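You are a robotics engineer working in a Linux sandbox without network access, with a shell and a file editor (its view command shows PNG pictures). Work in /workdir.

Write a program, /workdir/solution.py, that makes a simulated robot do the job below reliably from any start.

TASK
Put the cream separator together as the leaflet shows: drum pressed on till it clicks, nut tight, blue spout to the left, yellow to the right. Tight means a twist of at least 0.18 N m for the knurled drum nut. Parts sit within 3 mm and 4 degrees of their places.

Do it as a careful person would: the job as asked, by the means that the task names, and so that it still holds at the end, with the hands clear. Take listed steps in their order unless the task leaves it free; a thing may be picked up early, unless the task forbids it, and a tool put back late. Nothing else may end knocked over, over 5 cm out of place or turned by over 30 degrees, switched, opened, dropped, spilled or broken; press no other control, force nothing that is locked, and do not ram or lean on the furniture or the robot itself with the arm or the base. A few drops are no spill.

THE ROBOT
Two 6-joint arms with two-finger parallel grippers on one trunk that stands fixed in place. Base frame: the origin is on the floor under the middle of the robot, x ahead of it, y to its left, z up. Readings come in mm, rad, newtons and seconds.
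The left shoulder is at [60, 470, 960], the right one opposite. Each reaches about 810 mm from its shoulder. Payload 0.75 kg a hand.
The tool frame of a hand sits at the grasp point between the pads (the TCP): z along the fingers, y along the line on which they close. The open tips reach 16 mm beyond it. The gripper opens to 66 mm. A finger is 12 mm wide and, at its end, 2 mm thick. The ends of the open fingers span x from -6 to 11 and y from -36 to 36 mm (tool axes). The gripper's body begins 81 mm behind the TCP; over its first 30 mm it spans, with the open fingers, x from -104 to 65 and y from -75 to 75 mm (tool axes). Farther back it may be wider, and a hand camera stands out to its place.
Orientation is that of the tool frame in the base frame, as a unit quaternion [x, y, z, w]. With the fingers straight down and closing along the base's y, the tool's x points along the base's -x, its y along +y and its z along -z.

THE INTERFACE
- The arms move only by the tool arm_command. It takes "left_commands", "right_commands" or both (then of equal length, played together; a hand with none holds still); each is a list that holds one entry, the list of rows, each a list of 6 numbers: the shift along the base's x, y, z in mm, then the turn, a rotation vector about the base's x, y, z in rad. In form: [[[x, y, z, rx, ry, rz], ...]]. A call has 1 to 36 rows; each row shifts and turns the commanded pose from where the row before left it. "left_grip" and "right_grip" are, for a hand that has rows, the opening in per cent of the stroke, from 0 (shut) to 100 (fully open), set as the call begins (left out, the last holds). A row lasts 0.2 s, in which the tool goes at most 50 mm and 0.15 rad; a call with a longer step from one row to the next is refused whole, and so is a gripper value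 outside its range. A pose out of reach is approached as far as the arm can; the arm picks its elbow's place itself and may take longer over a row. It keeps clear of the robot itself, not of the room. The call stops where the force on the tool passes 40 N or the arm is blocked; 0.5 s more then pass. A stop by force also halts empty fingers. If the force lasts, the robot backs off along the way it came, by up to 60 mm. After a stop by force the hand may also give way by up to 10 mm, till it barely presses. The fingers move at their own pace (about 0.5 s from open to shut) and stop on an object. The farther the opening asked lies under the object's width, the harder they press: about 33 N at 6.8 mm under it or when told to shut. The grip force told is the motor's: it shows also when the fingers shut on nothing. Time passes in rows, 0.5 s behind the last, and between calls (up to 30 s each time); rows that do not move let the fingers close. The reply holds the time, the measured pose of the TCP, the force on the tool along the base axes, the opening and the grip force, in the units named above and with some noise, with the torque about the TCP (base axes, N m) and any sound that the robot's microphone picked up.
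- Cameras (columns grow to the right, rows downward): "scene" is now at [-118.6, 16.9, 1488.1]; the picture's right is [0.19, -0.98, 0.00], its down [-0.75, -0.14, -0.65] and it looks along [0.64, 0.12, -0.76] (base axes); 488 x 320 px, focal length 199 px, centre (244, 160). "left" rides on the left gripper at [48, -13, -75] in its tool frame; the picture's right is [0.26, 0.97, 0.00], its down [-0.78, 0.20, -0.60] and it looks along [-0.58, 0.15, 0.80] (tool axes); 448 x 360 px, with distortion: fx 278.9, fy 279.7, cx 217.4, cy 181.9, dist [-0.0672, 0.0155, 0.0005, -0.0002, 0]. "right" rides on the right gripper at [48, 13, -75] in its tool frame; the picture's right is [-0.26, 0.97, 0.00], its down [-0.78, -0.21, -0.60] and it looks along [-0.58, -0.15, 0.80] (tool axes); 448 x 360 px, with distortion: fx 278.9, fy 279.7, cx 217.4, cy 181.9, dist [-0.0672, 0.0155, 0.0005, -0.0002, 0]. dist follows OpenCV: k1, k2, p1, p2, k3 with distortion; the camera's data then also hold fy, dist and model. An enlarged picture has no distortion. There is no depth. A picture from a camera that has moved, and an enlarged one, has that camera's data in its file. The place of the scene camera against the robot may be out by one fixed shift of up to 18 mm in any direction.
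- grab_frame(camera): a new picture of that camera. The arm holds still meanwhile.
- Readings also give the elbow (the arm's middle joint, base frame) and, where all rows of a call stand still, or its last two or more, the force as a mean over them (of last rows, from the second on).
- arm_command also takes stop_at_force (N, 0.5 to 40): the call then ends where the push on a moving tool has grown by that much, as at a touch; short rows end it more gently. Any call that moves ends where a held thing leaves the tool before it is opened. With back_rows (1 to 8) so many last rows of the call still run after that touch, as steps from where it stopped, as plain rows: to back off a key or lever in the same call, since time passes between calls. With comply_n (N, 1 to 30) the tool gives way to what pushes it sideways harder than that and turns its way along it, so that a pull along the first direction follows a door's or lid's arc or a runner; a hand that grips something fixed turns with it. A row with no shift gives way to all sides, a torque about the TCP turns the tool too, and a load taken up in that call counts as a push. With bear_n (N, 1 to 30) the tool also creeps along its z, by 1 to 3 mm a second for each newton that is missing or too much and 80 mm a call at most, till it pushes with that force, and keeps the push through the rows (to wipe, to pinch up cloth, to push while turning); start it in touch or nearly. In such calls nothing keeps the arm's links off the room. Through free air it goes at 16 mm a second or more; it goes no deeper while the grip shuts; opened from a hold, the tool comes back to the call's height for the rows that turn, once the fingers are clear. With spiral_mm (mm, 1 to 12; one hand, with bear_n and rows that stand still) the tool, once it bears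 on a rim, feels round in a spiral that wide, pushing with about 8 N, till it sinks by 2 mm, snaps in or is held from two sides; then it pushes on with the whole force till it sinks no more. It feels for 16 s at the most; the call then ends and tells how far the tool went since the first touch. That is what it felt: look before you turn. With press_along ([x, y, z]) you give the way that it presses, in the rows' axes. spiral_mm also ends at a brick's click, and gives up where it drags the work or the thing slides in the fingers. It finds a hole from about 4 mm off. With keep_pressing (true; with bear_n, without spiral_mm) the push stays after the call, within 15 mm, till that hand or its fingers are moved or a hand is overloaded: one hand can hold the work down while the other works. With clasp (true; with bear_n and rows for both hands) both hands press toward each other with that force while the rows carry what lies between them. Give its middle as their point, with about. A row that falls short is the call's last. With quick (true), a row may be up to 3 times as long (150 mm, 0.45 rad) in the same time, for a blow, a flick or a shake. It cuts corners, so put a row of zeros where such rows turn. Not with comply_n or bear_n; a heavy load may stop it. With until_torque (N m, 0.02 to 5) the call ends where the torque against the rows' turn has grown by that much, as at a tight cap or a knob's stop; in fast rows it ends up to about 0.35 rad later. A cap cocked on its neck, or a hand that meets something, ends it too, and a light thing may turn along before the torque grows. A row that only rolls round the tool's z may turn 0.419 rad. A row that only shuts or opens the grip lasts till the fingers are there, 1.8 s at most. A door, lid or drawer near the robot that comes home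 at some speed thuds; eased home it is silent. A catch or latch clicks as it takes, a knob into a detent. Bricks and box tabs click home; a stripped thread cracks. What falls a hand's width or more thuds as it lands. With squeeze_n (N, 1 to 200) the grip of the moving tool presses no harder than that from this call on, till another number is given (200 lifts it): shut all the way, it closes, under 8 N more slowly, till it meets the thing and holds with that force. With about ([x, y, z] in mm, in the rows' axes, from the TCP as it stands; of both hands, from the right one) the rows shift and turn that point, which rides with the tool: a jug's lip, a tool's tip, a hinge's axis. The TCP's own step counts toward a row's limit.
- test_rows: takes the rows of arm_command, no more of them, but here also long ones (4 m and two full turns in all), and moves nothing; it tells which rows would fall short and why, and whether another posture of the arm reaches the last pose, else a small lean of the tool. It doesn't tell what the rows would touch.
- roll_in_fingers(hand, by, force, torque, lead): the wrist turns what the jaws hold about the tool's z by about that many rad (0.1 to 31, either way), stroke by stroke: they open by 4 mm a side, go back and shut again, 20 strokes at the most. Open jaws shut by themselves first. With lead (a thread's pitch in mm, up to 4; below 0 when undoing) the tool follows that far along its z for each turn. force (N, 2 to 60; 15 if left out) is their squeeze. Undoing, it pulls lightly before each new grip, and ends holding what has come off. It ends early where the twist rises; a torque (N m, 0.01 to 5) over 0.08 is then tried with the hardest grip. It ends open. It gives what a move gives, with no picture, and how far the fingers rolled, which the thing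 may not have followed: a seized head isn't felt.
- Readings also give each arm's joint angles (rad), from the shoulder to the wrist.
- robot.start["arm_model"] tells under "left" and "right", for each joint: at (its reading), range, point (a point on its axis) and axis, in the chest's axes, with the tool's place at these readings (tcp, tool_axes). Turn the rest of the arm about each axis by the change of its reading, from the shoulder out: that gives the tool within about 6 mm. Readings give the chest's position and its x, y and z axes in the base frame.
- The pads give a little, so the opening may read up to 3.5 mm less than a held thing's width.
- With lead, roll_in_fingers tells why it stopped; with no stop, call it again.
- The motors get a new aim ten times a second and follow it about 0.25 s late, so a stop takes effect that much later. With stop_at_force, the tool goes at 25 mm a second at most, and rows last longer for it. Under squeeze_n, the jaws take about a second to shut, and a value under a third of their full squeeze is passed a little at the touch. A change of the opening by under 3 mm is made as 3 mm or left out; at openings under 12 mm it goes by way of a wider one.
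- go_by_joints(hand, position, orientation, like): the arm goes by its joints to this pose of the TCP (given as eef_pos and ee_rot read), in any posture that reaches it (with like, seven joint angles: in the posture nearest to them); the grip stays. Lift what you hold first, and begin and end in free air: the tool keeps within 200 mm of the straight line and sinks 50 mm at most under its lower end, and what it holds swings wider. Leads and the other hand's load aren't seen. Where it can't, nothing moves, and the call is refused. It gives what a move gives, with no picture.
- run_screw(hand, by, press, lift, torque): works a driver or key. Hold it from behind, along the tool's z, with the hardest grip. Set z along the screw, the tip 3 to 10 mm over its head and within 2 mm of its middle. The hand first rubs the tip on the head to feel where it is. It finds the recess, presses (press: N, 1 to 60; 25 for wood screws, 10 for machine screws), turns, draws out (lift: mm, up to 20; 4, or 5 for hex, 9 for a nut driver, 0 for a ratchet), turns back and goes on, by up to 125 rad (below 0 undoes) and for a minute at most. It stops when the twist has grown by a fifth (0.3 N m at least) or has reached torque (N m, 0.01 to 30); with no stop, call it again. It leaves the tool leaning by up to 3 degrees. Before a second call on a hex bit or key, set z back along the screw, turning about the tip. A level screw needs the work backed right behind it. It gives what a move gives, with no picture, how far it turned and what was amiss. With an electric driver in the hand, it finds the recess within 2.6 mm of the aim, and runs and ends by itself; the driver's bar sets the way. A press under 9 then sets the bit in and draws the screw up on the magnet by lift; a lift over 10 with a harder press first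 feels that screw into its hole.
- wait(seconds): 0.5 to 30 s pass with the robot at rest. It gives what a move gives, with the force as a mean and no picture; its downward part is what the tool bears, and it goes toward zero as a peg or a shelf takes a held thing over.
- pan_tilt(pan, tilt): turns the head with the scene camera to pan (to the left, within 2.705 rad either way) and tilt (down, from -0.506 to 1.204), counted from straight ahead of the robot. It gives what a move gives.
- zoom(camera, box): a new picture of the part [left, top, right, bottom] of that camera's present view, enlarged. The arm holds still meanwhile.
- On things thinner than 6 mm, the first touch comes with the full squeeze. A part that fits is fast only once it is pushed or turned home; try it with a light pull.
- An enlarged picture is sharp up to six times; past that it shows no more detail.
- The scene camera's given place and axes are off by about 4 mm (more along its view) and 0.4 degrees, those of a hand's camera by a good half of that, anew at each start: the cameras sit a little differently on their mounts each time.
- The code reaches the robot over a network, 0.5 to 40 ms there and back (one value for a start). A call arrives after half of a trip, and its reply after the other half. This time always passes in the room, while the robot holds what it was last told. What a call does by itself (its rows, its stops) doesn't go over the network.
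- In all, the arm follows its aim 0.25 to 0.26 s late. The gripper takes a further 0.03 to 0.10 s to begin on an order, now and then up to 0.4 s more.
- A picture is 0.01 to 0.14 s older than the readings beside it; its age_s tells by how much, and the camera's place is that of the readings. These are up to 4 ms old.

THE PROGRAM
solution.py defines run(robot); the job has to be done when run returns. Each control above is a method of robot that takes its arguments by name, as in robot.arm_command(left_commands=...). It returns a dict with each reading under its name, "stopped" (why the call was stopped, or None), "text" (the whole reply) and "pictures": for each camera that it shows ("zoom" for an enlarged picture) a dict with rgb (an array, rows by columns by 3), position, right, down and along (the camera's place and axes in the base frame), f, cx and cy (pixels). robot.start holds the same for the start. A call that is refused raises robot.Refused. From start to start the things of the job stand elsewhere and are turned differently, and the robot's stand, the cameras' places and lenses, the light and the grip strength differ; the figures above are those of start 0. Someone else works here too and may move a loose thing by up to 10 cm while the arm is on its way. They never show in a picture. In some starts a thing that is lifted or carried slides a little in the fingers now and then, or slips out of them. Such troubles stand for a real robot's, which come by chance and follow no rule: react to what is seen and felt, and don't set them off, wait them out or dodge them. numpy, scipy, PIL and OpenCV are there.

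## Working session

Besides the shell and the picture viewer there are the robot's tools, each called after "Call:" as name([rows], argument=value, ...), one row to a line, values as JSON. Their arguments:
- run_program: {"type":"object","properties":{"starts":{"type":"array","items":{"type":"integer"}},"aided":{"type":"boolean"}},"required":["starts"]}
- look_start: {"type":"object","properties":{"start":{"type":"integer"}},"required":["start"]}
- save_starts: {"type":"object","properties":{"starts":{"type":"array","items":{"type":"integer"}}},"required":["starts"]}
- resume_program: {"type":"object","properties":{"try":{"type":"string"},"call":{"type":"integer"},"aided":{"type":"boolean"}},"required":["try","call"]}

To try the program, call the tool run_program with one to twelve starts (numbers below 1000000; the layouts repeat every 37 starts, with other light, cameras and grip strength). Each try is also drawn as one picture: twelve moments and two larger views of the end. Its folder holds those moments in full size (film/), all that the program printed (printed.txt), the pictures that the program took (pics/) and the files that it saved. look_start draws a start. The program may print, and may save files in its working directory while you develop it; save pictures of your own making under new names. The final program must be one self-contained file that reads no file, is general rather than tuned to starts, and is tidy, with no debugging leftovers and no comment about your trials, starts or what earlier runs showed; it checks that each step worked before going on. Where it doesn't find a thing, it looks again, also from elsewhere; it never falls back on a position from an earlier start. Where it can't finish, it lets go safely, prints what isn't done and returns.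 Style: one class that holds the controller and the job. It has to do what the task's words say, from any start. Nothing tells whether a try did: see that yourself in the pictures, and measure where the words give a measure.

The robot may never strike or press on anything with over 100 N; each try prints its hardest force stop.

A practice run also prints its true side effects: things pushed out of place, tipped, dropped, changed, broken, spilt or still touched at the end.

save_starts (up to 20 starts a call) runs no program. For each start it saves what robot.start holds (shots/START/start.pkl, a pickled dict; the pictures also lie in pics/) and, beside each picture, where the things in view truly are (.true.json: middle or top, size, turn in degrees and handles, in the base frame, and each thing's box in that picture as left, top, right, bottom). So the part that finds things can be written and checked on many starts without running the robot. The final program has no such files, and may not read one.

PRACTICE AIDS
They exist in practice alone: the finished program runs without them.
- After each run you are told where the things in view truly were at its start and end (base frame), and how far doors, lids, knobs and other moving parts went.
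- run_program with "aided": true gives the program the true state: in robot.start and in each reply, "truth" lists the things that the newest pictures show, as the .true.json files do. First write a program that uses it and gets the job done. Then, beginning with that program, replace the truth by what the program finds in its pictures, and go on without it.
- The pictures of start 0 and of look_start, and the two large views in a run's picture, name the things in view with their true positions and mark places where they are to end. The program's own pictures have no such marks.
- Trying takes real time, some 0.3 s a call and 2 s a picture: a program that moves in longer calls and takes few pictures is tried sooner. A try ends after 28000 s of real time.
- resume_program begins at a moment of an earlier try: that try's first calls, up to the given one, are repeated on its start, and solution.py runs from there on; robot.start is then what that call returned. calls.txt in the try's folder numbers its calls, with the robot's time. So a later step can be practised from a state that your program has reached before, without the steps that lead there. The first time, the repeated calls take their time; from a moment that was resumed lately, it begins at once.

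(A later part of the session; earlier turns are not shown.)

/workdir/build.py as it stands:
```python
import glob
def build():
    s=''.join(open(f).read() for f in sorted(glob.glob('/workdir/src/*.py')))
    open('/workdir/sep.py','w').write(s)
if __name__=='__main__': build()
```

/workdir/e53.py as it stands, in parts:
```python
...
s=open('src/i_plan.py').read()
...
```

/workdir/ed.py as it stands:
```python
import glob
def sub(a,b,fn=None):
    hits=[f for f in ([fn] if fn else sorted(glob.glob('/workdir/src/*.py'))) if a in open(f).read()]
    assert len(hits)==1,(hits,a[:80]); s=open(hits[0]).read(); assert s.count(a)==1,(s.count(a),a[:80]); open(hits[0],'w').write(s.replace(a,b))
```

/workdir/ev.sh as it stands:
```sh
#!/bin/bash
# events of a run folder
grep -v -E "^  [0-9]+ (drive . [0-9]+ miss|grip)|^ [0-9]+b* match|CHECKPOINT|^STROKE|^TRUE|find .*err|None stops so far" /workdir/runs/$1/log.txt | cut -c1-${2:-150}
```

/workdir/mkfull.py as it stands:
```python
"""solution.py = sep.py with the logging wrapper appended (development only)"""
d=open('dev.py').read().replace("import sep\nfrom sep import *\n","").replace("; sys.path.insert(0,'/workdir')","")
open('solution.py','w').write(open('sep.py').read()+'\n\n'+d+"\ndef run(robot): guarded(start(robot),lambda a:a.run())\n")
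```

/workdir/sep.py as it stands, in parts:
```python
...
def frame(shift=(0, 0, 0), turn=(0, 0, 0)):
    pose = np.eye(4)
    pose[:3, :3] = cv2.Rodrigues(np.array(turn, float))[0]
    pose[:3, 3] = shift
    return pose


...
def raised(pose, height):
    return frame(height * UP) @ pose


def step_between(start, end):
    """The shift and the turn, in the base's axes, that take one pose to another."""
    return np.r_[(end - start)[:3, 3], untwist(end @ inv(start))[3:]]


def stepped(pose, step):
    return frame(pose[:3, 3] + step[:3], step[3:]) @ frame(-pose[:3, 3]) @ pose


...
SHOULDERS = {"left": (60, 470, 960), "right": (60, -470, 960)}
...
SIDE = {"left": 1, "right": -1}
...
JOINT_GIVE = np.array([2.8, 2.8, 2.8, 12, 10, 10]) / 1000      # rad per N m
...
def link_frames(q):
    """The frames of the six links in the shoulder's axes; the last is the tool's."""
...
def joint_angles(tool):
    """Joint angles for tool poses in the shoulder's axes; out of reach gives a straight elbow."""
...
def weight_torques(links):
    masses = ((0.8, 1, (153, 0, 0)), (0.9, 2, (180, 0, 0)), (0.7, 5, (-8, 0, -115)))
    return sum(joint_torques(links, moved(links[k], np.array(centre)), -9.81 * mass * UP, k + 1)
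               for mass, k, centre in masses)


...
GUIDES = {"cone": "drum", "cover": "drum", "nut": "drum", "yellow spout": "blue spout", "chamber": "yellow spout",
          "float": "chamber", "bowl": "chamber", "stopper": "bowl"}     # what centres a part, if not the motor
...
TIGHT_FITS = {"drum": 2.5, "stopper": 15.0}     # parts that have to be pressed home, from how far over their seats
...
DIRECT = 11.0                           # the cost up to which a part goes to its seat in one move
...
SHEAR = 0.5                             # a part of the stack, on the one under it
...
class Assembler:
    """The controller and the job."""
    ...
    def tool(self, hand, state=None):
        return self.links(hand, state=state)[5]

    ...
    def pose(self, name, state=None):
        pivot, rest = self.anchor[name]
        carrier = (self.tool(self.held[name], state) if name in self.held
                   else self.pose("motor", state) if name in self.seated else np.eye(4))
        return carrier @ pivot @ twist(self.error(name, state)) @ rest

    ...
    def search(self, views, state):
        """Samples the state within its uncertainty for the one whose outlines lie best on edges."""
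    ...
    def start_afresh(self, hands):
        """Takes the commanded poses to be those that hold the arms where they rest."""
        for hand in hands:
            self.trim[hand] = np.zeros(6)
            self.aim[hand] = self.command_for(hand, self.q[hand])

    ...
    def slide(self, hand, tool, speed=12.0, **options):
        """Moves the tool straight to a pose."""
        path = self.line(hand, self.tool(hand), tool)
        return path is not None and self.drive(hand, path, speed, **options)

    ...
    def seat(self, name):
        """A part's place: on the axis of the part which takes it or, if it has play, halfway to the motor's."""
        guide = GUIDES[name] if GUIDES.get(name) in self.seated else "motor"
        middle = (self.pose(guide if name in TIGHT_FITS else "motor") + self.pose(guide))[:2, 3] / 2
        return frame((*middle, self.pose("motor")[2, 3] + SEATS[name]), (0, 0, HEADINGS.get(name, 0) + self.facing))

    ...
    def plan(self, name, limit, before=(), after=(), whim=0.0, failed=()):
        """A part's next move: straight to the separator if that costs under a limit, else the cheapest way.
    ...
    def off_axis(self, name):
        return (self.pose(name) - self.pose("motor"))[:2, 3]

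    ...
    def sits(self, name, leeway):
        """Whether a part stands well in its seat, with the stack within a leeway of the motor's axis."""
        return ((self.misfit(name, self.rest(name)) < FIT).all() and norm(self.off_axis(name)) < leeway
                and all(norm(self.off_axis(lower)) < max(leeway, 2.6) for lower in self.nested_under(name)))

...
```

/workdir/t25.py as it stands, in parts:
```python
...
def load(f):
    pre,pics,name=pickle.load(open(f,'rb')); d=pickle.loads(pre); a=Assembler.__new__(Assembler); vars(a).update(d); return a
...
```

```bash
cd /workdir && cat > t68.py <<'E'
import glob,re,pickle,numpy as np
from sep import *
np.set_printoptions(precision=1,suppress=True,linewidth=220)
for run in sorted(glob.glob('runs/04[4-7]_start*')):
    cks=[]
    for f in glob.glob(run+'/ck_*.pkl'):
        if not re.search('ck_(bow|sto|right)',f): continue
        try: d,plain,n,T=pickle.load(open(f,'rb'))
        except Exception as e: continue
        if 'float' not in d['seated']: continue
        c=lambda k:np.array(T[k]['centre'][:2])
        a=Assembler.__new__(Assembler); vars(a).update(d)
        cks.append((n,f.split('ck_')[1][:3],c('float')-c('chamber'),(a.pose('float')-a.pose('chamber'))[:2,3],T['float']['yaw']-T['chamber']['yaw'],T['bowl']['yaw']-T['chamber']['yaw']))
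    print(run[5:].ljust(13),'  '.join(f'{k}{r.astype(int)}{e} y{y%360:.0f}' for n,k,r,e,y,b in sorted(cks,key=lambda x:x[0])))
E
OMP_NUM_THREADS=1 python t68.py
```

```text
044_start105  bow[0 0][0.4 0.2] y20  bow[1 0][0.4 0.2] y20  sto[0 0][0.4 0.1] y20  rig[0 0][0.7 0.2] y20
044_start108  bow[-1 -1][-1. -1.] y244  bow[-1 -1][-1. -1.] y244  bow[-2 -1][-1. -1.] y244  sto[-2 -1][-0.9 -1. ] y244  rig[-2 -1][-0.7 -1.1] y244
044_start120  bow[0 0][-0.3  0.3] y168  bow[0 0][-0.3  0.3] y168  bow[0 1][-0.3  0.3] y167  sto[0 0][-0.2  0.3] y168  rig[0 1][-0.2 -0.1] y167
044_start84   bow[-1 -1][-1.4 -0.5] y337  bow[-2 -1][-1.4 -0.6] y337  sto[-2 -1][-1.3 -0.6] y337  rig[-2 -1][-1.  -0.2] y337  bow[-2 -1][-0.8  0.1] y337
044_start86   
044_start88   bow[ 0 -1][ 0.1 -0.9] y42  sto[ 0 -1][ 0.1 -0.9] y41  rig[ 0 -1][ 0.3 -1.3] y41
044_start90   bow[-1 -1][-0.6 -0.3] y213  sto[ 0 -1][-0.6 -0.3] y213  rig[ 0 -1][-0.6 -0.3] y214
044_start91   bow[ 1 -1][ 1.9 -0.8] y237  sto[2 0][ 2.  -0.7] y237  sto[2 0][ 2.  -0.7] y237  rig[ 2 -1][ 1.8 -0.6] y237
044_start93   bow[0 1][0.3 0.9] y318  sto[0 1][0.3 0.9] y318  rig[0 1][0.4 0.9] y318
044_start96   bow[1 0][1.2 0.5] y346  sto[2 1][1.2 0.5] y346  rig[2 0][1.1 0.6] y346
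044_start98   bow[1 0][0.  0.1] y46  sto[1 0][0.1 0.1] y45  rig[0 0][0.  0.2] y45
044_start99   
045_start74   bow[-1  0][-0.5  0.3] y298  sto[-1  0][-0.4  0.2] y299  rig[-1  0][-0.8  0.2] y298
045_start76   bow[0 2][-0.2  2. ] y259  sto[-1  2][-0.1  1.9] y260  rig[0 2][-0.3  1.5] y259
045_start78   bow[-1  0][-1.8  0.1] y147  bow[-2 -1][-1.7  0.1] y148  sto[-2 -1][-1.7  0.1] y148  rig[-2 -1][-2.1  0. ] y148  bow[-2 -1][-1.9  0.1] y148
045_start80   
045_start81   bow[ 1 -1][ 1.1 -0.4] y345  bow[ 1 -1][ 1.1 -0.4] y345  sto[0 0][ 1.1 -0.4] y344  rig[ 1 -1][ 1.2 -0.5] y344
045_start82   bow[0 0][ 0.2 -0.2] y65  sto[ 1 -1][ 0.2 -0.2] y66  rig[ 0 -1][ 0.1 -0.6] y65
045_start85   bow[-1  0][-0.2 -0.3] y326  bow[-1  0][-0.1 -0.3] y326  bow[-1  0][-0.1 -0.2] y325  sto[0 0][-0.1 -0.3] y325
045_start86   bow[0 2][0.4 2. ] y343  sto[1 2][0.4 2. ] y344  rig[1 1][0.4 2.2] y344
045_start87   bow[1 0][ 0.4 -0.2] y334  bow[ 0 -1][ 0.4 -0.2] y333  bow[ 0 -1][ 0.5 -0.2] y333  bow[ 0 -1][ 0.5 -0.2] y334  sto[ 0 -1][ 0.5 -0.2] y334  rig[ 0 -1][ 0.3 -0.8] y334  bow[ 0 -1][ 0.5 -0.7] y334
045_start88   bow[-1 -1][-1.1 -1. ] y342  sto[-1 -1][-1.1 -1. ] y342  rig[-1 -1][-0.8 -0.8] y342
045_start89   bow[-1  0][-0.9  0.5] y92  bow[-1  1][-1.   0.5] y92  sto[-1  1][-0.9  0.5] y92  rig[-1  1][-0.9  0.5] y92
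045_start99   bow[ 0 -2][ 0.8 -1.6] y233  bow[ 0 -2][ 0.9 -1.6] y233  bow[ 0 -2][ 0.9 -1.6] y233  sto[ 0 -2][ 0.9 -1.6] y233  sto[ 0 -1][ 0.9 -1.6] y233  rig[ 1 -2][ 1.5 -1.1] y233
046_start107  bow[1 1][1.  0.9] y177  bow[1 1][1.  0.8] y177  sto[0 1][1.  0.8] y177  sto[0 1][1.1 0.8] y177  sto[0 1][1.1 0.8] y177  sto[0 1][1.1 0.8] y177
046_start112  bow[ 1 -2][ 0.6 -1.3] y140  bow[ 1 -2][ 0.7 -1.4] y140  bow[ 1 -2][ 0.7 -1.4] y140  bow[ 1 -1][ 0.7 -1.5] y140  sto[ 1 -1][ 0.8 -1.5] y141  rig[ 1 -2][ 0.7 -1.7] y141
046_start116  bow[1 1][0.8 0.6] y279  bow[1 1][0.8 0.6] y279  sto[0 1][0.8 0.6] y279  rig[0 1][0.7 0.3] y279
046_start117  bow[ 0 -1][ 0.9 -1.4] y25  bow[ 0 -1][ 0.9 -1.4] y25  sto[ 1 -2][ 0.9 -1.4] y26  sto[ 1 -2][ 0.9 -1.4] y26  sto[ 1 -2][ 0.9 -1.4] y26  rig[ 1 -2][ 1.  -1.5] y26
046_start118  bow[-1 -1][-0.8 -1.8] y347  bow[-1 -1][-0.8 -1.8] y347  sto[-1 -2][-0.8 -1.8] y347  rig[-1 -2][-0.6 -1.9] y347
046_start122  bow[-1  0][-0.   0.1] y345  bow[-1  0][0.  0.1] y345  sto[-1  1][0.1 0.2] y344  rig[0 1][0.1 0.2] y344
046_start127  
046_start128  bow[0 1][-0.8  1. ] y243  bow[-1  0][-1.   0.5] y243  bow[-2  1][-1.   0.5] y243  sto[-2  1][-0.9  0.5] y243  sto[-2  1][-0.9  0.5] y243  sto[-1  1][-1.1  0.3] y243  rig[-1  0][-1.  1.] y243
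046_start130  
046_start131  bow[1 1][0.8 1.1] y308  bow[1 1][0.9 1.1] y308  bow[0 1][0.9 1.1] y308  bow[1 1][0.9 1.1] y298  sto[1 2][0.9 1.1] y299  sto[1 2][0.9 1.1] y299  rig[1 2][1.  1.2] y299
046_start136  bow[-1 -2][-1.3 -1.3] y235  bow[-1 -2][-1.3 -1.3] y235  bow[-2 -1][-1.2 -1.3] y234  sto[-1 -1][-1.2 -1.3] y234  sto[-1 -1][-1.2 -1.3] y234  rig[-1 -1][-1.1 -1.4] y234
046_start140  bow[-1  0][-1.4 -0.4] y271  sto[-1 -1][-1.4 -0.4] y271  sto[-1 -1][-1.4 -0.4] y271  rig[-1 -1][-1.3 -0.5] y271
047_start149  bow[0 1][0.2 1.1] y182  bow[0 1][0.2 1. ] y182  sto[1 1][0.3 1. ] y182  rig[0 1][0.3 1. ] y183  sto[0 1][0.5 1.4] y183
047_start153  bow[ 0 -1][ 0.2 -0.4] y299  bow[ 0 -1][ 0.2 -0.4] y299  sto[ 0 -1][ 0.2 -0.4] y299  rig[ 1 -1][ 0.1 -0.4] y299
047_start155  bow[-1  0][-0.4  0.2] y337  bow[-1  0][-0.4  0.2] y337  bow[-1  0][-0.4  0.2] y337  sto[-1  1][-0.4  0.2] y336  rig[-1  1][-0.2 -0.1] y336
047_start157  bow[0 1][-0.4  1.1] y176  sto[0 1][-0.4  1.1] y177  rig[-1  1][-0.5  1.2] y176
047_start162  bow[0 0][0.4 0.3] y344  bow[1 1][0.5 0.3] y344  sto[0 1][0.5 0.3] y344  rig[0 1][0.7 0. ] y344
047_start164  bow[-1  0][-1.   0.1] y214  bow[-2  0][-0.9  0.1] y213  bow[-1  0][-0.9  0.1] y213  sto[-1  0][-0.9  0.1] y214  rig[-1  0][-0.9  0.1] y214  bow[-1  0][-0.3  0. ] y213  sto[-2  0][0.5 0.4] y214
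047_start165  bow[0 0][0.4 0.4] y248  sto[0 0][0.5 0.4] y248  sto[0 0][0.5 0.4] y248  rig[1 0][0.1 0.6] y248
047_start168  bow[0 1][-0.7  0.8] y317  bow[0 1][-0.6  0.8] y317  sto[-1  0][-0.6  0.8] y317  sto[-1  0][-0.6  0.7] y317  rig[-1  0][-0.4  0.6] y317
047_start173  bow[0 1][0.3 0.4] y233  bow[0 1][0.4 0.4] y233  bow[0 0][0.3 0.5] y233  bow[0 0][0.4 0.5] y233  sto[0 1][0.4 0.5] y233  sto[0 1][0.4 0.5] y233  sto[0 1][0.4 0.5] y233  sto[-1  1][0.4 0.5] y233  sto[-1  1][0.4 0.5] y233  sto[-1  1][0.4 0.5] y233  sto[-1  1][0.4 0.5] y233  sto[-1  1][0.4 0.5] y233  sto[-1  1][0.4 0.5] y233  rig[0 1][0.5 0.6] y233  sto[0 1][0.5 0.9] y233  sto[0 0][0.6 0.9] y233
047_start178  bow[2 0][ 2.4 -0.1] y114  bow[2 0][ 2.5 -0. ] y114  sto[2 1][ 2.5 -0.1] y114  sto[2 1][ 2.5 -0.1] y114  rig[2 0][ 2.3 -0.5] y114
047_start181  
047_start183  bow[1 2][0.6 2. ] y58  bow[1 2][0.6 2. ] y58  bow[1 1][0.7 2. ] y58  bow[1 2][0.7 2. ] y58  sto[1 2][0.8 2. ] y57  rig[1 2][0.8 2. ] y58
```

```bash
cd /workdir && cat > e4.py <<'E'
from ed import sub
sub('''        """A part's place: on the axis of the part which takes it or, if it has play, halfway to the motor's."""
        guide = GUIDES[name] if GUIDES.get(name) in self.seated else "motor"
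        middle = (self.pose(guide if name in TIGHT_FITS else "motor") + self.pose(guide))[:2, 3] / 2
''','''        """A part's place: on the axis of the part which takes it or, within its play, halfway to the motor's."""
        guide = GUIDES[name] if GUIDES.get(name) in self.seated else "motor"
        middle = (self.pose(guide if name in (*TIGHT_FITS, "float") else "motor") + self.pose(guide))[:2, 3] / 2
''')
sub('''    def off_axis(self, name):
        return (self.pose(name) - self.pose("motor"))[:2, 3]
''','''    def off_axis(self, name):
        """How far a part is from the motor's axis. The float counts from the chamber's, which answers for both."""
        parts = (name, "float") if name == "chamber" and "float" in self.seated else (name,)
        axis = self.pose("chamber" if name == "float" else "motor")
        return max(((self.pose(part) - axis)[:2, 3] for part in parts), key=norm)
''')
sub('''        for lowest, name in enumerate(riders):
            shear = SHEAR * (4 if GUIDES.get(name) in self.held else 1)
''','''        for lowest, name in enumerate(riders):
            shear = 0.0 if name == "float" else SHEAR * (4 if GUIDES.get(name) in self.held else 1)
''')
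sub('''# How far from the motor's axis a part may be set down, if not 2 mm''','''# How far from the axis a part may be set down, if not 2 mm''')
E
PYTHONPATH=. python e4.py && python build.py; ./ev.sh 047_start178 200 >/dev/null; awk '/^ *0?(1[4-7][0-9]) |!1[4-7][0-9]/' runs/047_start178/log.txt | cut -c1-190; awk '/^ *0?(26[0-9]|27[0-9]|28[0-9]) /' runs/047_start178/log.txt | cut -c1-190
```

```text
  143 drive l 3 miss [-0.2 -0.4 2.2|0.1 0.0 0.1] F [4 0 3] w66.1 
  144 grip r 53 -> 52.8 f0.0
  145 drive r 3 miss [1.3 -0.2 -0.8|0.0 0.0 -0.1] F [ 4  2 -1] w52.8 
 0146 match cover q0.83 R:cov83/317 (-165.5 -123.5 0.2 tilt -0.0 -0.1) err[-0.5 -0.6  0.2] tt0
  147 drive r 4 miss [-1.7 0.1 -1.9|-0.2 -0.3 -0.0] F [-1 -1  1] w52.8 
 0148 match cover q0.86 R:cov86/343 (-165.5 -123.1 0.2 tilt 0.0 -0.1) err[-0.5 -0.2  0.2] tt0
  149 drive r 2 miss [0.1 1.1 1.6|0.2 -0.4 0.1] F [-3 -2  2] w52.8 
 0150 match cover q0.83 R:cov83/346 (-165.0 -122.9 0.2 tilt 0.0 -0.2) err[-0.   0.   0.3] tt0
  151 drive r 1 miss [0.3 1.7 0.0|0.0 -0.1 0.2] F [-4 -2  2] w52.8 
  152 drive r 1 miss [0.2 0.3 -0.1|-0.0 0.0 0.2] F [ 3  2 -1] w52.8 
  154 grip r 0 -> 33.8 f33.0
  155 drive r 2 miss [-0.4 -0.1 -2.2|-0.1 0.3 0.3] F [ 0  0 -4] w33.8 
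 0156 match cover q0.87 R:cov87/271 (-165.8 -122.3 12.2 tilt 0.0 -0.1) err[-0.7 -0.3  0.2] tt0
  157 drive r 16 miss [-2.6 -1.5 2.6|-0.0 -0.0 0.2] F [-7 -6 -3] w33.8 
  158 drive l 3 miss [2.3 2.6 1.1|-0.2 0.0 0.2] F [-8  5 -2] w66.1 
  159 drive r 1 miss [-0.9 -0.8 2.0|-0.0 -0.0 0.2] F [-7 -6 -2] w33.8 
  160 drive r 1 miss [-0.5 -0.5 0.2|-0.1 0.1 0.2] F [-8 -5 -2] w33.8 
 0165 match cover q0.79 S:cov75/99 L:cov73/182 R:cov84/239 S:cov79/81 L:cov78/108 (0.3 -0.6 186.9 tilt -0.0 0.3) err[ 0.3 -0.5  0.9] tt0
  166 drive r 7 miss [0.1 -0.3 -0.1|0.0 0.2 0.0] F [-3 -1  0] w33.8 
 0171 match cover q0.38 S:cov70/96 L:cov19/201 R:hol37,dru20,con34,cov13/260 S:cov72/78 L:cov77/125 (0.5 -0.3 139.9 tilt 0.1 0.0) err[1.5 0.7 3.9] tt0
 171 ALIGN False
 171 INSERT False
  172 drive r 25 miss [2.9 -0.1 -1.5|-0.0 0.1 -0.1] F [0 1 3] w33.8 
  173 drive r 2 miss [1.0 -0.1 1.7|0.0 0.1 -0.1] F [-2 -2 11] w33.8 {'push': 3, 'learn': False}
  174 drive r 1 miss [0.3 -0.3 0.0|-0.2 -0.1 -0.1] F [-3 -1  0] w33.8 {'learn': False}
 174 PUT_BACK None
  176 grip r 53 -> 52.8 f0.1
  177 drive r 6 miss [0.5 -0.8 -2.3|-0.1 0.1 -0.1] F [ 1  1 -3] w52.8 
 0260 match nut q0.80 S:nut81/16 L:nut70/55 R:mot49,nut86/153 S:nut78/14 L:nut73/32 (0.4 0.2 179.3 tilt -0.9 -0.3) err[0.3 0.2 0.3] tt1
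  261 drive r 1 miss [-2.2 -0.2 3.2|0.3 -0.2 0.1] F [-2 -3  6] w27.4 {'push': 4, 'learn': False}
 0266 match nut q0.78 S:nut86/17 L:nut64/55 R:nut82/154 S:nut83/14 L:nut72/33 (-2.4 -0.3 175.8 tilt -0.2 -0.1) err[ 0.5 -0.3  0.8] tt1
  267 drive r 1 miss [-2.6 -0.5 3.0|0.1 -0.2 0.0] F [-3 -1  9] w27.4 {'push': 9, 'learn': False}
 0272 match nut q0.81 S:nut89/17 L:nut71/55 R:nut84/152 S:nut90/14 L:nut73/33 (-2.6 -0.4 175.8 tilt -0.6 -0.4) err[ 0.3 -0.4  0.8] tt2
 272 LOWER False
  273 drive r 2 miss [0.4 0.8 -0.4|-0.0 0.1 0.0] F [ 1  0 -3] w27.4 
  274 drive r 1 miss [-0.6 -0.0 1.4|0.2 -0.2 -0.1] F [-6 -5 -3] w27.4 
 0279 match nut q0.75 S:nut87/17 L:dru37,nut76/56 R:dru38,nut75/153 S:nut78/14 L:nut63/33 (-0.1 0.0 182.0 tilt -0.6 -0.6) err[-0.2  1.   1. ] tt1
  280 drive r 2 miss [-1.2 -0.6 0.3|-0.2 0.0 0.2] F [-1 -1  7] w27.4 {'push': 4, 'learn': False}
 0285 match nut q0.78 S:nut74/17 L:nut74/55 R:nut81/155 S:nut86/14 L:nut65/33 (-0.2 -0.0 173.2 tilt 0.1 0.5) err[-0.2  0.   0.2] tt0
  286 drive r 1 miss [-0.6 0.0 -0.1|-0.1 -0.0 0.1] F [5 4 0] w27.4 {'learn': False}
  288 grip r 46 -> 46.4 f0.0
  289 drive r 6 miss [-0.6 0.1 -1.0|0.1 -0.1 0.1] F [ 1  1 -3] w46.4 
```

```bash
cd /workdir && cat > t69.py <<'E'
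import pickle,glob,time,numpy as np
from sep import *
np.set_printoptions(precision=2,suppress=True,linewidth=220)
f=sorted(glob.glob('runs/047_start157/ck_bow*.pkl'))[0]
d,plain,n,T=pickle.load(open(f,'rb')); a=Assembler.__new__(Assembler); vars(a).update(d); a.plain=plain
class Fake:
    def __init__(s): s.cmd={h:stepped(a.aim[h],np.array([4,-3,-9,.01,-.02,.015])) for h in SIDE}; s.now=dict(a.now); s.text=''
    def arm_command(s,**k):
        for h in SIDE:
            for row in k.get(h+'_commands',[[]])[0]: s.cmd[h]=stepped(s.cmd[h],np.array(row))
            qc=joint_angles(inv(frame(SHOULDERS[h]))@s.cmd[h]); q=qc
            for _ in range(5): q=qc+JOINT_GIVE*weight_torques(link_frames(q))
            P=frame(SHOULDERS[h])@link_frames(q)[5]
            s.now[h+'_eef_pos']=P[:3,3]; s.now[h+'_ee_rot']=Rotation.from_matrix(P[:3,:3]).as_quat(); s.now[h+'_contact_force']=[0,0,0]
        s.now['stopped']=None; s.now['text']=s.text; s.text=''; return dict(s.now)
a.start_afresh(SIDE); a.robot=Fake()
import sep; sep.JOINT_PLAY=sep.JOINT_PLAY*0
goal=raised(a.tool('left'),-20)
for i in range(8):
    a.slide('left',goal); print(step_between(goal,a.tool('left'))*[1,1,1,57,57,57])
a.robot.text='left hand out of reach'; print(a.slide('left',goal)); a.slide('left',goal); print(step_between(goal,a.tool('left')))
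for failed in ([],['left'],['left']*4):
    t=time.time(); m=a.plan('bowl',DIRECT,whim=2.0*len(failed),failed=failed); print(m.hand,m.cost,m.final,time.time()-t)
print(a.off_axis('chamber'),a.off_axis('float'),a.seat('float')[:3,3],a.pose('chamber')[:3,3],a.sits('float',1.4))
E
OMP_NUM_THREADS=1 python t69.py && python mkfull.py && wc -l solution.py
```

```text
[  3.94  -2.93 -13.74   0.87  -0.71   0.88]
[ 2.91 -2.21 -2.71  0.28 -1.37  0.75]
[  2.6   -1.9  -10.65   0.64  -0.22   0.54]
[ 1.65 -1.25  0.42  0.05 -0.95  0.45]
[ 1.61 -1.14 -8.4   0.48  0.12  0.3 ]
[ 0.77 -0.58  2.7  -0.11 -0.69  0.24]
[ 0.97 -0.67 -6.82  0.37  0.29  0.15]
[ 0.28 -0.22  3.96 -0.19 -0.57  0.13]
False
[-0.24  0.14  4.36 -0.   -0.01 -0.  ]
left 1.5204313367948301 True 0.10128545761108398
left 4.5162957680012665 True 0.08580136299133301
left 12.8303228876379 True 0.4442136287689209
[-1.32  0.75] [-0.45  1.07] [496.94 -32.53 938.  ] [496.94 -32.53 921.56] True
2137 solution.py
```

Call:
run_program(starts=[188,203,206,208,211,212,213,217,221,195,218,210], aided=true)

```text
start 188: the program ran to its end; ended at 1277 s after 1105 calls; force stops 0; side effects: none; picture: runs/048_start188/film.png
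truly, at the start (base frame, mm): dividing cone middle [350.0, -112.0, 775.0], turned -90.0 degrees; drum cover middle [309.0, -218.0, 780.0], turned -107.0 degrees; skim milk spout middle [555.0, -315.0, 774.0], turned 0.0 degrees; cream spout middle [390.0, -362.0, 774.0], turned 180.0 degrees; float chamber middle [366.0, 129.0, 779.0], turned -21.0 degrees; milk float middle [395.0, 285.0, 769.0], turned 126.0 degrees; separator bowl middle [568.0, 226.0, 800.0], turned -13.0 degrees; milk stopper middle [637.0, 70.0, 802.0], turned 109.0 degrees; separator drum middle [329.0, -27.0, 792.0], turned -90.0 degrees; knurled drum nut middle [459.0, -223.0, 764.0], turned 125.0 degrees; separator motor middle [515.0, -75.0, 820.0], turned -90.0 degrees; dairy board middle [465.0, -75.0, 764.0], turned -90.0 degrees
truly, at the end (base frame, mm): skim milk spout middle [516.0, -39.0, 886.0], turned 180.0 degrees; cream spout middle [516.0, -111.0, 912.0], turned 0.0 degrees; float chamber middle [515.0, -78.0, 943.0], turned -42.0 degrees; separator bowl middle [514.0, -77.0, 1000.0], turned -96.0 degrees; milk stopper middle [514.0, -78.0, 1018.0], turned 91.0 degrees; scrap tray middle [435.0, 595.0, 764.0], turned -90.0 degrees; brass thumb nut middle [340.0, 730.0, 758.0], turned -90.0 degrees
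The separator is put together.

start 203: the program ran to its end; ended at 1163 s after 1070 calls; force stops 0; side effects: none; picture: runs/048_start203/film.png
truly, at the start (base frame, mm): dividing cone middle [314.0, -107.0, 775.0], turned 136.0 degrees; drum cover middle [359.0, -192.0, 780.0], turned 178.0 degrees; skim milk spout middle [555.0, -265.0, 774.0], turned 0.0 degrees; cream spout middle [354.0, -341.0, 774.0], turned -65.0 degrees; float chamber middle [370.0, 147.0, 779.0], turned -90.0 degrees; milk float middle [391.0, 292.0, 769.0], turned 29.0 degrees; separator bowl middle [609.0, 269.0, 800.0], turned 33.0 degrees; milk stopper middle [623.0, 103.0, 810.0], turned 103.0 degrees; separator drum middle [350.0, 25.0, 792.0], turned -90.0 degrees; knurled drum nut middle [452.0, -200.0, 764.0], turned 172.0 degrees; separator motor middle [515.0, -25.0, 820.0], turned -90.0 degrees; dairy board middle [465.0, -25.0, 764.0], turned -90.0 degrees
truly, at the end (base frame, mm): skim milk spout middle [515.0, 14.0, 886.0], turned -180.0 degrees; cream spout middle [515.0, -59.0, 912.0], turned 1.0 degrees; float chamber middle [515.0, -27.0, 943.0], turned -127.0 degrees; separator bowl middle [517.0, -27.0, 1000.0], turned 55.0 degrees; milk stopper middle [516.0, -28.0, 1018.0], turned 92.0 degrees; scrap tray middle [435.0, 645.0, 764.0], turned -90.0 degrees; brass thumb nut middle [340.0, 780.0, 758.0], turned -90.0 degrees
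The separator is put together.

start 206: the program ran to its end; ended at 1238 s after 1108 calls; force stops 0; side effects: none; picture: runs/048_start206/film.png
truly, at the start (base frame, mm): dividing cone middle [350.0, -62.0, 775.0], turned -90.0 degrees; drum cover middle [330.0, -158.0, 780.0], turned -2.0 degrees; skim milk spout middle [555.0, -265.0, 774.0], turned 0.0 degrees; cream spout middle [390.0, -312.0, 774.0], turned 180.0 degrees; float chamber middle [370.0, 147.0, 779.0], turned -90.0 degrees; milk float middle [294.0, 273.0, 768.0], turned -10.0 degrees; separator bowl middle [530.0, 273.0, 800.0], turned -90.0 degrees; milk stopper middle [647.0, 127.0, 802.0], turned -99.0 degrees; separator drum middle [308.0, 36.0, 792.0], turned -155.0 degrees; knurled drum nut middle [449.0, -137.0, 764.0], turned -75.0 degrees; separator motor middle [515.0, -25.0, 820.0], turned -90.0 degrees; dairy board middle [465.0, -25.0, 764.0], turned -90.0 degrees
truly, at the end (base frame, mm): skim milk spout middle [515.0, 14.0, 886.0], turned 180.0 degrees; cream spout middle [516.0, -59.0, 912.0], turned 2.0 degrees; float chamber middle [515.0, -25.0, 943.0], turned -99.0 degrees; separator bowl middle [515.0, -25.0, 1000.0], turned 172.0 degrees; milk stopper middle [515.0, -25.0, 1018.0], turned -90.0 degrees; scrap tray middle [435.0, 645.0, 764.0], turned -90.0 degrees; brass thumb nut middle [340.0, 780.0, 758.0], turned -90.0 degrees
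The separator is put together.

start 208: the program ran to its end; ended at 1096 s after 980 calls; force stops 0; side effects: none; picture: runs/048_start208/film.png
truly, at the start (base frame, mm): dividing cone middle [350.0, -62.0, 775.0], turned -90.0 degrees; drum cover middle [367.0, -173.0, 780.0], turned -57.0 degrees; skim milk spout middle [555.0, -265.0, 774.0], turned 0.0 degrees; cream spout middle [354.0, -341.0, 774.0], turned -6.0 degrees; float chamber middle [370.0, 147.0, 779.0], turned -90.0 degrees; milk float middle [345.0, 319.0, 769.0], turned -141.0 degrees; separator bowl middle [551.0, 262.0, 800.0], turned -173.0 degrees; milk stopper middle [647.0, 113.0, 802.0], turned 44.0 degrees; separator drum middle [350.0, 25.0, 792.0], turned -90.0 degrees; knurled drum nut middle [451.0, -141.0, 764.0], turned 7.0 degrees; separator motor middle [515.0, -25.0, 820.0], turned -90.0 degrees; dairy board middle [465.0, -25.0, 764.0], turned -90.0 degrees
truly, at the end (base frame, mm): skim milk spout middle [515.0, 13.0, 886.0], turned -180.0 degrees; cream spout middle [515.0, -59.0, 912.0], turned 0.0 degrees; float chamber middle [516.0, -27.0, 943.0], turned -109.0 degrees; separator bowl middle [516.0, -28.0, 1000.0], turned -143.0 degrees; milk stopper middle [515.0, -28.0, 1018.0], turned 90.0 degrees; scrap tray middle [435.0, 645.0, 764.0], turned -90.0 degrees; brass thumb nut middle [340.0, 780.0, 758.0], turned -90.0 degrees
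The separator is put together.

start 211: the program ran to its end; ended at 1094 s after 952 calls; force stops 0; side effects: none; picture: runs/048_start211/film.png
truly, at the start (base frame, mm): dividing cone middle [357.0, -55.0, 775.0], turned -66.0 degrees; drum cover middle [344.0, -206.0, 780.0], turned 69.0 degrees; skim milk spout middle [555.0, -265.0, 774.0], turned 0.0 degrees; cream spout middle [384.0, -358.0, 774.0], turned -9.0 degrees; float chamber middle [370.0, 147.0, 779.0], turned -90.0 degrees; milk float middle [331.0, 301.0, 769.0], turned -33.0 degrees; separator bowl middle [530.0, 273.0, 800.0], turned -90.0 degrees; milk stopper middle [625.0, 124.0, 810.0], turned 18.0 degrees; separator drum middle [311.0, 34.0, 792.0], turned -171.0 degrees; knurled drum nut middle [464.0, -192.0, 764.0], turned 173.0 degrees; separator motor middle [515.0, -25.0, 820.0], turned -90.0 degrees; dairy board middle [465.0, -25.0, 764.0], turned -90.0 degrees
truly, at the end (base frame, mm): skim milk spout middle [516.0, 14.0, 886.0], turned 180.0 degrees; cream spout middle [516.0, -60.0, 912.0], turned 1.0 degrees; float chamber middle [516.0, -27.0, 943.0], turned -119.0 degrees; separator bowl middle [516.0, -27.0, 1000.0], turned 162.0 degrees; milk stopper middle [515.0, -27.0, 1018.0], turned 90.0 degrees; scrap tray middle [435.0, 645.0, 764.0], turned -90.0 degrees; brass thumb nut middle [340.0, 780.0, 758.0], turned -90.0 degrees
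The separator is put together.

start 212: the program ran to its end; ended at 1036 s after 916 calls; force stops 0; side effects: none; picture: runs/048_start212/film.png
truly, at the start (base frame, mm): dividing cone middle [392.0, 85.0, 775.0], turned -106.0 degrees; drum cover middle [350.0, -148.0, 780.0], turned -90.0 degrees; skim milk spout middle [555.0, -265.0, 774.0], turned 0.0 degrees; cream spout middle [374.0, -300.0, 774.0], turned -36.0 degrees; float chamber middle [341.0, 222.0, 779.0], turned 159.0 degrees; milk float middle [352.0, 362.0, 769.0], turned 118.0 degrees; separator bowl middle [530.0, 273.0, 800.0], turned -90.0 degrees; milk stopper middle [646.0, 53.0, 802.0], turned -77.0 degrees; separator drum middle [306.0, 29.0, 792.0], turned -94.0 degrees; knurled drum nut middle [440.0, -150.0, 764.0], turned -90.0 degrees; separator motor middle [515.0, -25.0, 820.0], turned -90.0 degrees; dairy board middle [465.0, -25.0, 764.0], turned -90.0 degrees
truly, at the end (base frame, mm): skim milk spout middle [514.0, 14.0, 886.0], turned -180.0 degrees; cream spout middle [513.0, -59.0, 912.0], turned 0.0 degrees; float chamber middle [514.0, -25.0, 943.0], turned -60.0 degrees; separator bowl middle [514.0, -25.0, 1000.0], turned -60.0 degrees; milk stopper middle [514.0, -25.0, 1018.0], turned -90.0 degrees; scrap tray middle [435.0, 645.0, 764.0], turned -90.0 degrees; brass thumb nut middle [340.0, 780.0, 758.0], turned -90.0 degrees
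The separator is put together.

start 213: the program ran to its end; ended at 1262 s after 1162 calls; force stops 0; side effects: none; picture: runs/048_start213/film.png
truly, at the start (base frame, mm): dividing cone middle [338.0, -110.0, 773.0], turned -69.0 degrees; drum cover middle [358.0, -202.0, 780.0], turned 74.0 degrees; skim milk spout middle [605.0, -315.0, 774.0], turned 0.0 degrees; cream spout middle [440.0, -362.0, 774.0], turned -180.0 degrees; float chamber middle [388.0, 95.0, 779.0], turned -1.0 degrees; milk float middle [366.0, 269.0, 769.0], turned -23.0 degrees; separator bowl middle [580.0, 223.0, 800.0], turned -90.0 degrees; milk stopper middle [578.0, 61.0, 810.0], turned -135.0 degrees; separator drum middle [400.0, -25.0, 792.0], turned -90.0 degrees; knurled drum nut middle [490.0, -227.0, 764.0], turned -24.0 degrees; separator motor middle [565.0, -75.0, 820.0], turned -90.0 degrees; dairy board middle [515.0, -75.0, 764.0], turned -90.0 degrees
truly, at the end (base frame, mm): skim milk spout middle [565.0, -36.0, 886.0], turned 180.0 degrees; cream spout middle [566.0, -109.0, 912.0], turned 1.0 degrees; float chamber middle [566.0, -75.0, 943.0], turned -31.0 degrees; separator bowl middle [567.0, -76.0, 1000.0], turned -30.0 degrees; milk stopper middle [567.0, -76.0, 1018.0], turned -91.0 degrees; scrap tray middle [485.0, 595.0, 764.0], turned -90.0 degrees; brass thumb nut middle [390.0, 730.0, 758.0], turned -90.0 degrees
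The separator is put together.

start 217: the program ran to its end; ended at 1186 s after 1036 calls; force stops 0; side effects: none; picture: runs/048_start217/film.png
truly, at the start (base frame, mm): dividing cone middle [350.0, -12.0, 775.0], turned -90.0 degrees; drum cover middle [313.0, -104.0, 780.0], turned -111.0 degrees; skim milk spout middle [555.0, -215.0, 774.0], turned 0.0 degrees; cream spout middle [373.0, -291.0, 774.0], turned -96.0 degrees; float chamber middle [370.0, 197.0, 779.0], turned -90.0 degrees; milk float middle [335.0, 390.0, 769.0], turned -23.0 degrees; separator bowl middle [629.0, 291.0, 800.0], turned -94.0 degrees; milk stopper middle [606.0, 151.0, 810.0], turned 13.0 degrees; separator drum middle [350.0, 75.0, 792.0], turned -90.0 degrees; knurled drum nut middle [417.0, -127.0, 764.0], turned 100.0 degrees; separator motor middle [515.0, 25.0, 820.0], turned -90.0 degrees; dairy board middle [465.0, 25.0, 764.0], turned -90.0 degrees
truly, at the end (base frame, mm): skim milk spout middle [517.0, 66.0, 886.0], turned 180.0 degrees; cream spout middle [517.0, -7.0, 912.0], turned 1.0 degrees; float chamber middle [517.0, 27.0, 943.0], turned -159.0 degrees; separator bowl middle [517.0, 26.0, 1000.0], turned -94.0 degrees; milk stopper middle [517.0, 26.0, 1018.0], turned 89.0 degrees; scrap tray middle [435.0, 695.0, 764.0], turned -90.0 degrees
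The separator is put together.

start 221: the program ran to its end; ended at 1102 s after 973 calls; force stops 0; side effects: none; picture: runs/048_start221/film.png
truly, at the start (base frame, mm): dividing cone middle [323.0, -52.0, 775.0], turned -106.0 degrees; drum cover middle [293.0, -155.0, 779.0], turned 12.0 degrees; skim milk spout middle [555.0, -265.0, 774.0], turned 0.0 degrees; cream spout middle [390.0, -312.0, 774.0], turned -180.0 degrees; float chamber middle [370.0, 147.0, 779.0], turned -90.0 degrees; milk float middle [372.0, 370.0, 769.0], turned 84.0 degrees; separator bowl middle [530.0, 273.0, 800.0], turned -90.0 degrees; milk stopper middle [645.0, 140.0, 802.0], turned 133.0 degrees; separator drum middle [350.0, 25.0, 792.0], turned -90.0 degrees; knurled drum nut middle [427.0, -183.0, 764.0], turned -54.0 degrees; separator motor middle [515.0, -25.0, 820.0], turned -90.0 degrees; dairy board middle [465.0, -25.0, 764.0], turned -90.0 degrees
truly, at the end (base frame, mm): skim milk spout middle [516.0, 12.0, 886.0], turned -180.0 degrees; cream spout middle [516.0, -60.0, 912.0], turned 1.0 degrees; float chamber middle [515.0, -27.0, 943.0], turned -128.0 degrees; separator bowl middle [516.0, -28.0, 1000.0], turned -171.0 degrees; milk stopper middle [516.0, -28.0, 1018.0], turned 90.0 degrees; scrap tray middle [435.0, 645.0, 764.0], turned -90.0 degrees; brass thumb nut middle [340.0, 780.0, 758.0], turned -90.0 degrees
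The separator is put together.

start 195: the program ran to its end; ended at 1108 s after 978 calls; force stops 0; side effects: none; picture: runs/048_start195/film.png
truly, at the start (base frame, mm): dividing cone middle [350.0, -62.0, 775.0], turned -90.0 degrees; drum cover middle [374.0, -140.0, 780.0], turned -171.0 degrees; skim milk spout middle [555.0, -265.0, 774.0], turned 0.0 degrees; cream spout middle [390.0, -312.0, 774.0], turned 180.0 degrees; float chamber middle [329.0, 162.0, 779.0], turned -85.0 degrees; milk float middle [340.0, 367.0, 769.0], turned -27.0 degrees; separator bowl middle [530.0, 273.0, 800.0], turned -90.0 degrees; milk stopper middle [579.0, -132.0, 810.0], turned -154.0 degrees; separator drum middle [301.0, 25.0, 792.0], turned 102.0 degrees; knurled drum nut middle [450.0, -173.0, 764.0], turned -157.0 degrees; separator motor middle [515.0, -25.0, 820.0], turned -90.0 degrees; dairy board middle [465.0, -25.0, 764.0], turned -90.0 degrees
truly, at the end (base frame, mm): skim milk spout middle [515.0, 14.0, 886.0], turned -180.0 degrees; cream spout middle [516.0, -60.0, 912.0], turned 0.0 degrees; float chamber middle [515.0, -27.0, 943.0], turned -92.0 degrees; separator bowl middle [514.0, -26.0, 1000.0], turned 160.0 degrees; milk stopper middle [514.0, -26.0, 1018.0], turned 90.0 degrees; scrap tray middle [435.0, 645.0, 764.0], turned -90.0 degrees; brass thumb nut middle [340.0, 780.0, 758.0], turned -90.0 degrees
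The separator is put together.

start 218: the program ran to its end; ended at 1224 s after 1061 calls; force stops 0; side effects: none; picture: runs/048_start218/film.png
truly, at the start (base frame, mm): dividing cone middle [344.0, -100.0, 774.0], turned 112.0 degrees; drum cover middle [468.0, -207.0, 780.0], turned -31.0 degrees; skim milk spout middle [605.0, -315.0, 774.0], turned 0.0 degrees; cream spout middle [440.0, -362.0, 774.0], turned -180.0 degrees; float chamber middle [374.0, 153.0, 779.0], turned 15.0 degrees; milk float middle [422.0, 288.0, 769.0], turned -79.0 degrees; separator bowl middle [580.0, 223.0, 800.0], turned -90.0 degrees; milk stopper middle [689.0, 53.0, 802.0], turned 56.0 degrees; separator drum middle [363.0, -13.0, 792.0], turned -143.0 degrees; knurled drum nut middle [549.0, -183.0, 764.0], turned -72.0 degrees; separator motor middle [565.0, -75.0, 820.0], turned -90.0 degrees; dairy board middle [515.0, -75.0, 764.0], turned -90.0 degrees
truly, at the end (base frame, mm): skim milk spout middle [564.0, -35.0, 886.0], turned -180.0 degrees; cream spout middle [564.0, -108.0, 912.0], turned 1.0 degrees; float chamber middle [563.0, -75.0, 943.0], turned -15.0 degrees; separator bowl middle [563.0, -75.0, 1000.0], turned -118.0 degrees; milk stopper middle [563.0, -75.0, 1018.0], turned -91.0 degrees; scrap tray middle [485.0, 595.0, 764.0], turned -90.0 degrees; brass thumb nut middle [390.0, 730.0, 758.0], turned -90.0 degrees
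The separator is put together.

start 210: the program ran to its end; ended at 1164 s after 1000 calls; force stops 0; side effects: none; picture: runs/048_start210/film.png
truly, at the start (base frame, mm): dividing cone middle [350.0, -162.0, 775.0], turned -90.0 degrees; drum cover middle [350.0, -248.0, 780.0], turned -90.0 degrees; skim milk spout middle [555.0, -365.0, 774.0], turned 0.0 degrees; cream spout middle [351.0, -416.0, 774.0], turned -20.0 degrees; float chamber middle [370.0, 47.0, 779.0], turned -90.0 degrees; milk float middle [321.0, 171.0, 769.0], turned 133.0 degrees; separator bowl middle [530.0, 173.0, 800.0], turned -90.0 degrees; milk stopper middle [483.0, 43.0, 767.0], turned -94.0 degrees; separator drum middle [350.0, -75.0, 792.0], turned -90.0 degrees; knurled drum nut middle [440.0, -250.0, 764.0], turned -90.0 degrees; separator motor middle [515.0, -125.0, 820.0], turned -90.0 degrees; dairy board middle [465.0, -125.0, 764.0], turned -90.0 degrees
truly, at the end (base frame, mm): skim milk spout middle [515.0, -86.0, 886.0], turned -179.0 degrees; cream spout middle [516.0, -159.0, 912.0], turned 1.0 degrees; float chamber middle [515.0, -126.0, 943.0], turned -121.0 degrees; separator bowl middle [515.0, -125.0, 1000.0], turned -168.0 degrees; milk stopper middle [514.0, -125.0, 1018.0], turned 89.0 degrees; scrap tray middle [435.0, 545.0, 764.0], turned -90.0 degrees; brass thumb nut middle [340.0, 680.0, 758.0], turned -90.0 degrees; roller guard middle [340.0, 768.0, 754.0], turned -90.0 degrees
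The separator is put together.
```

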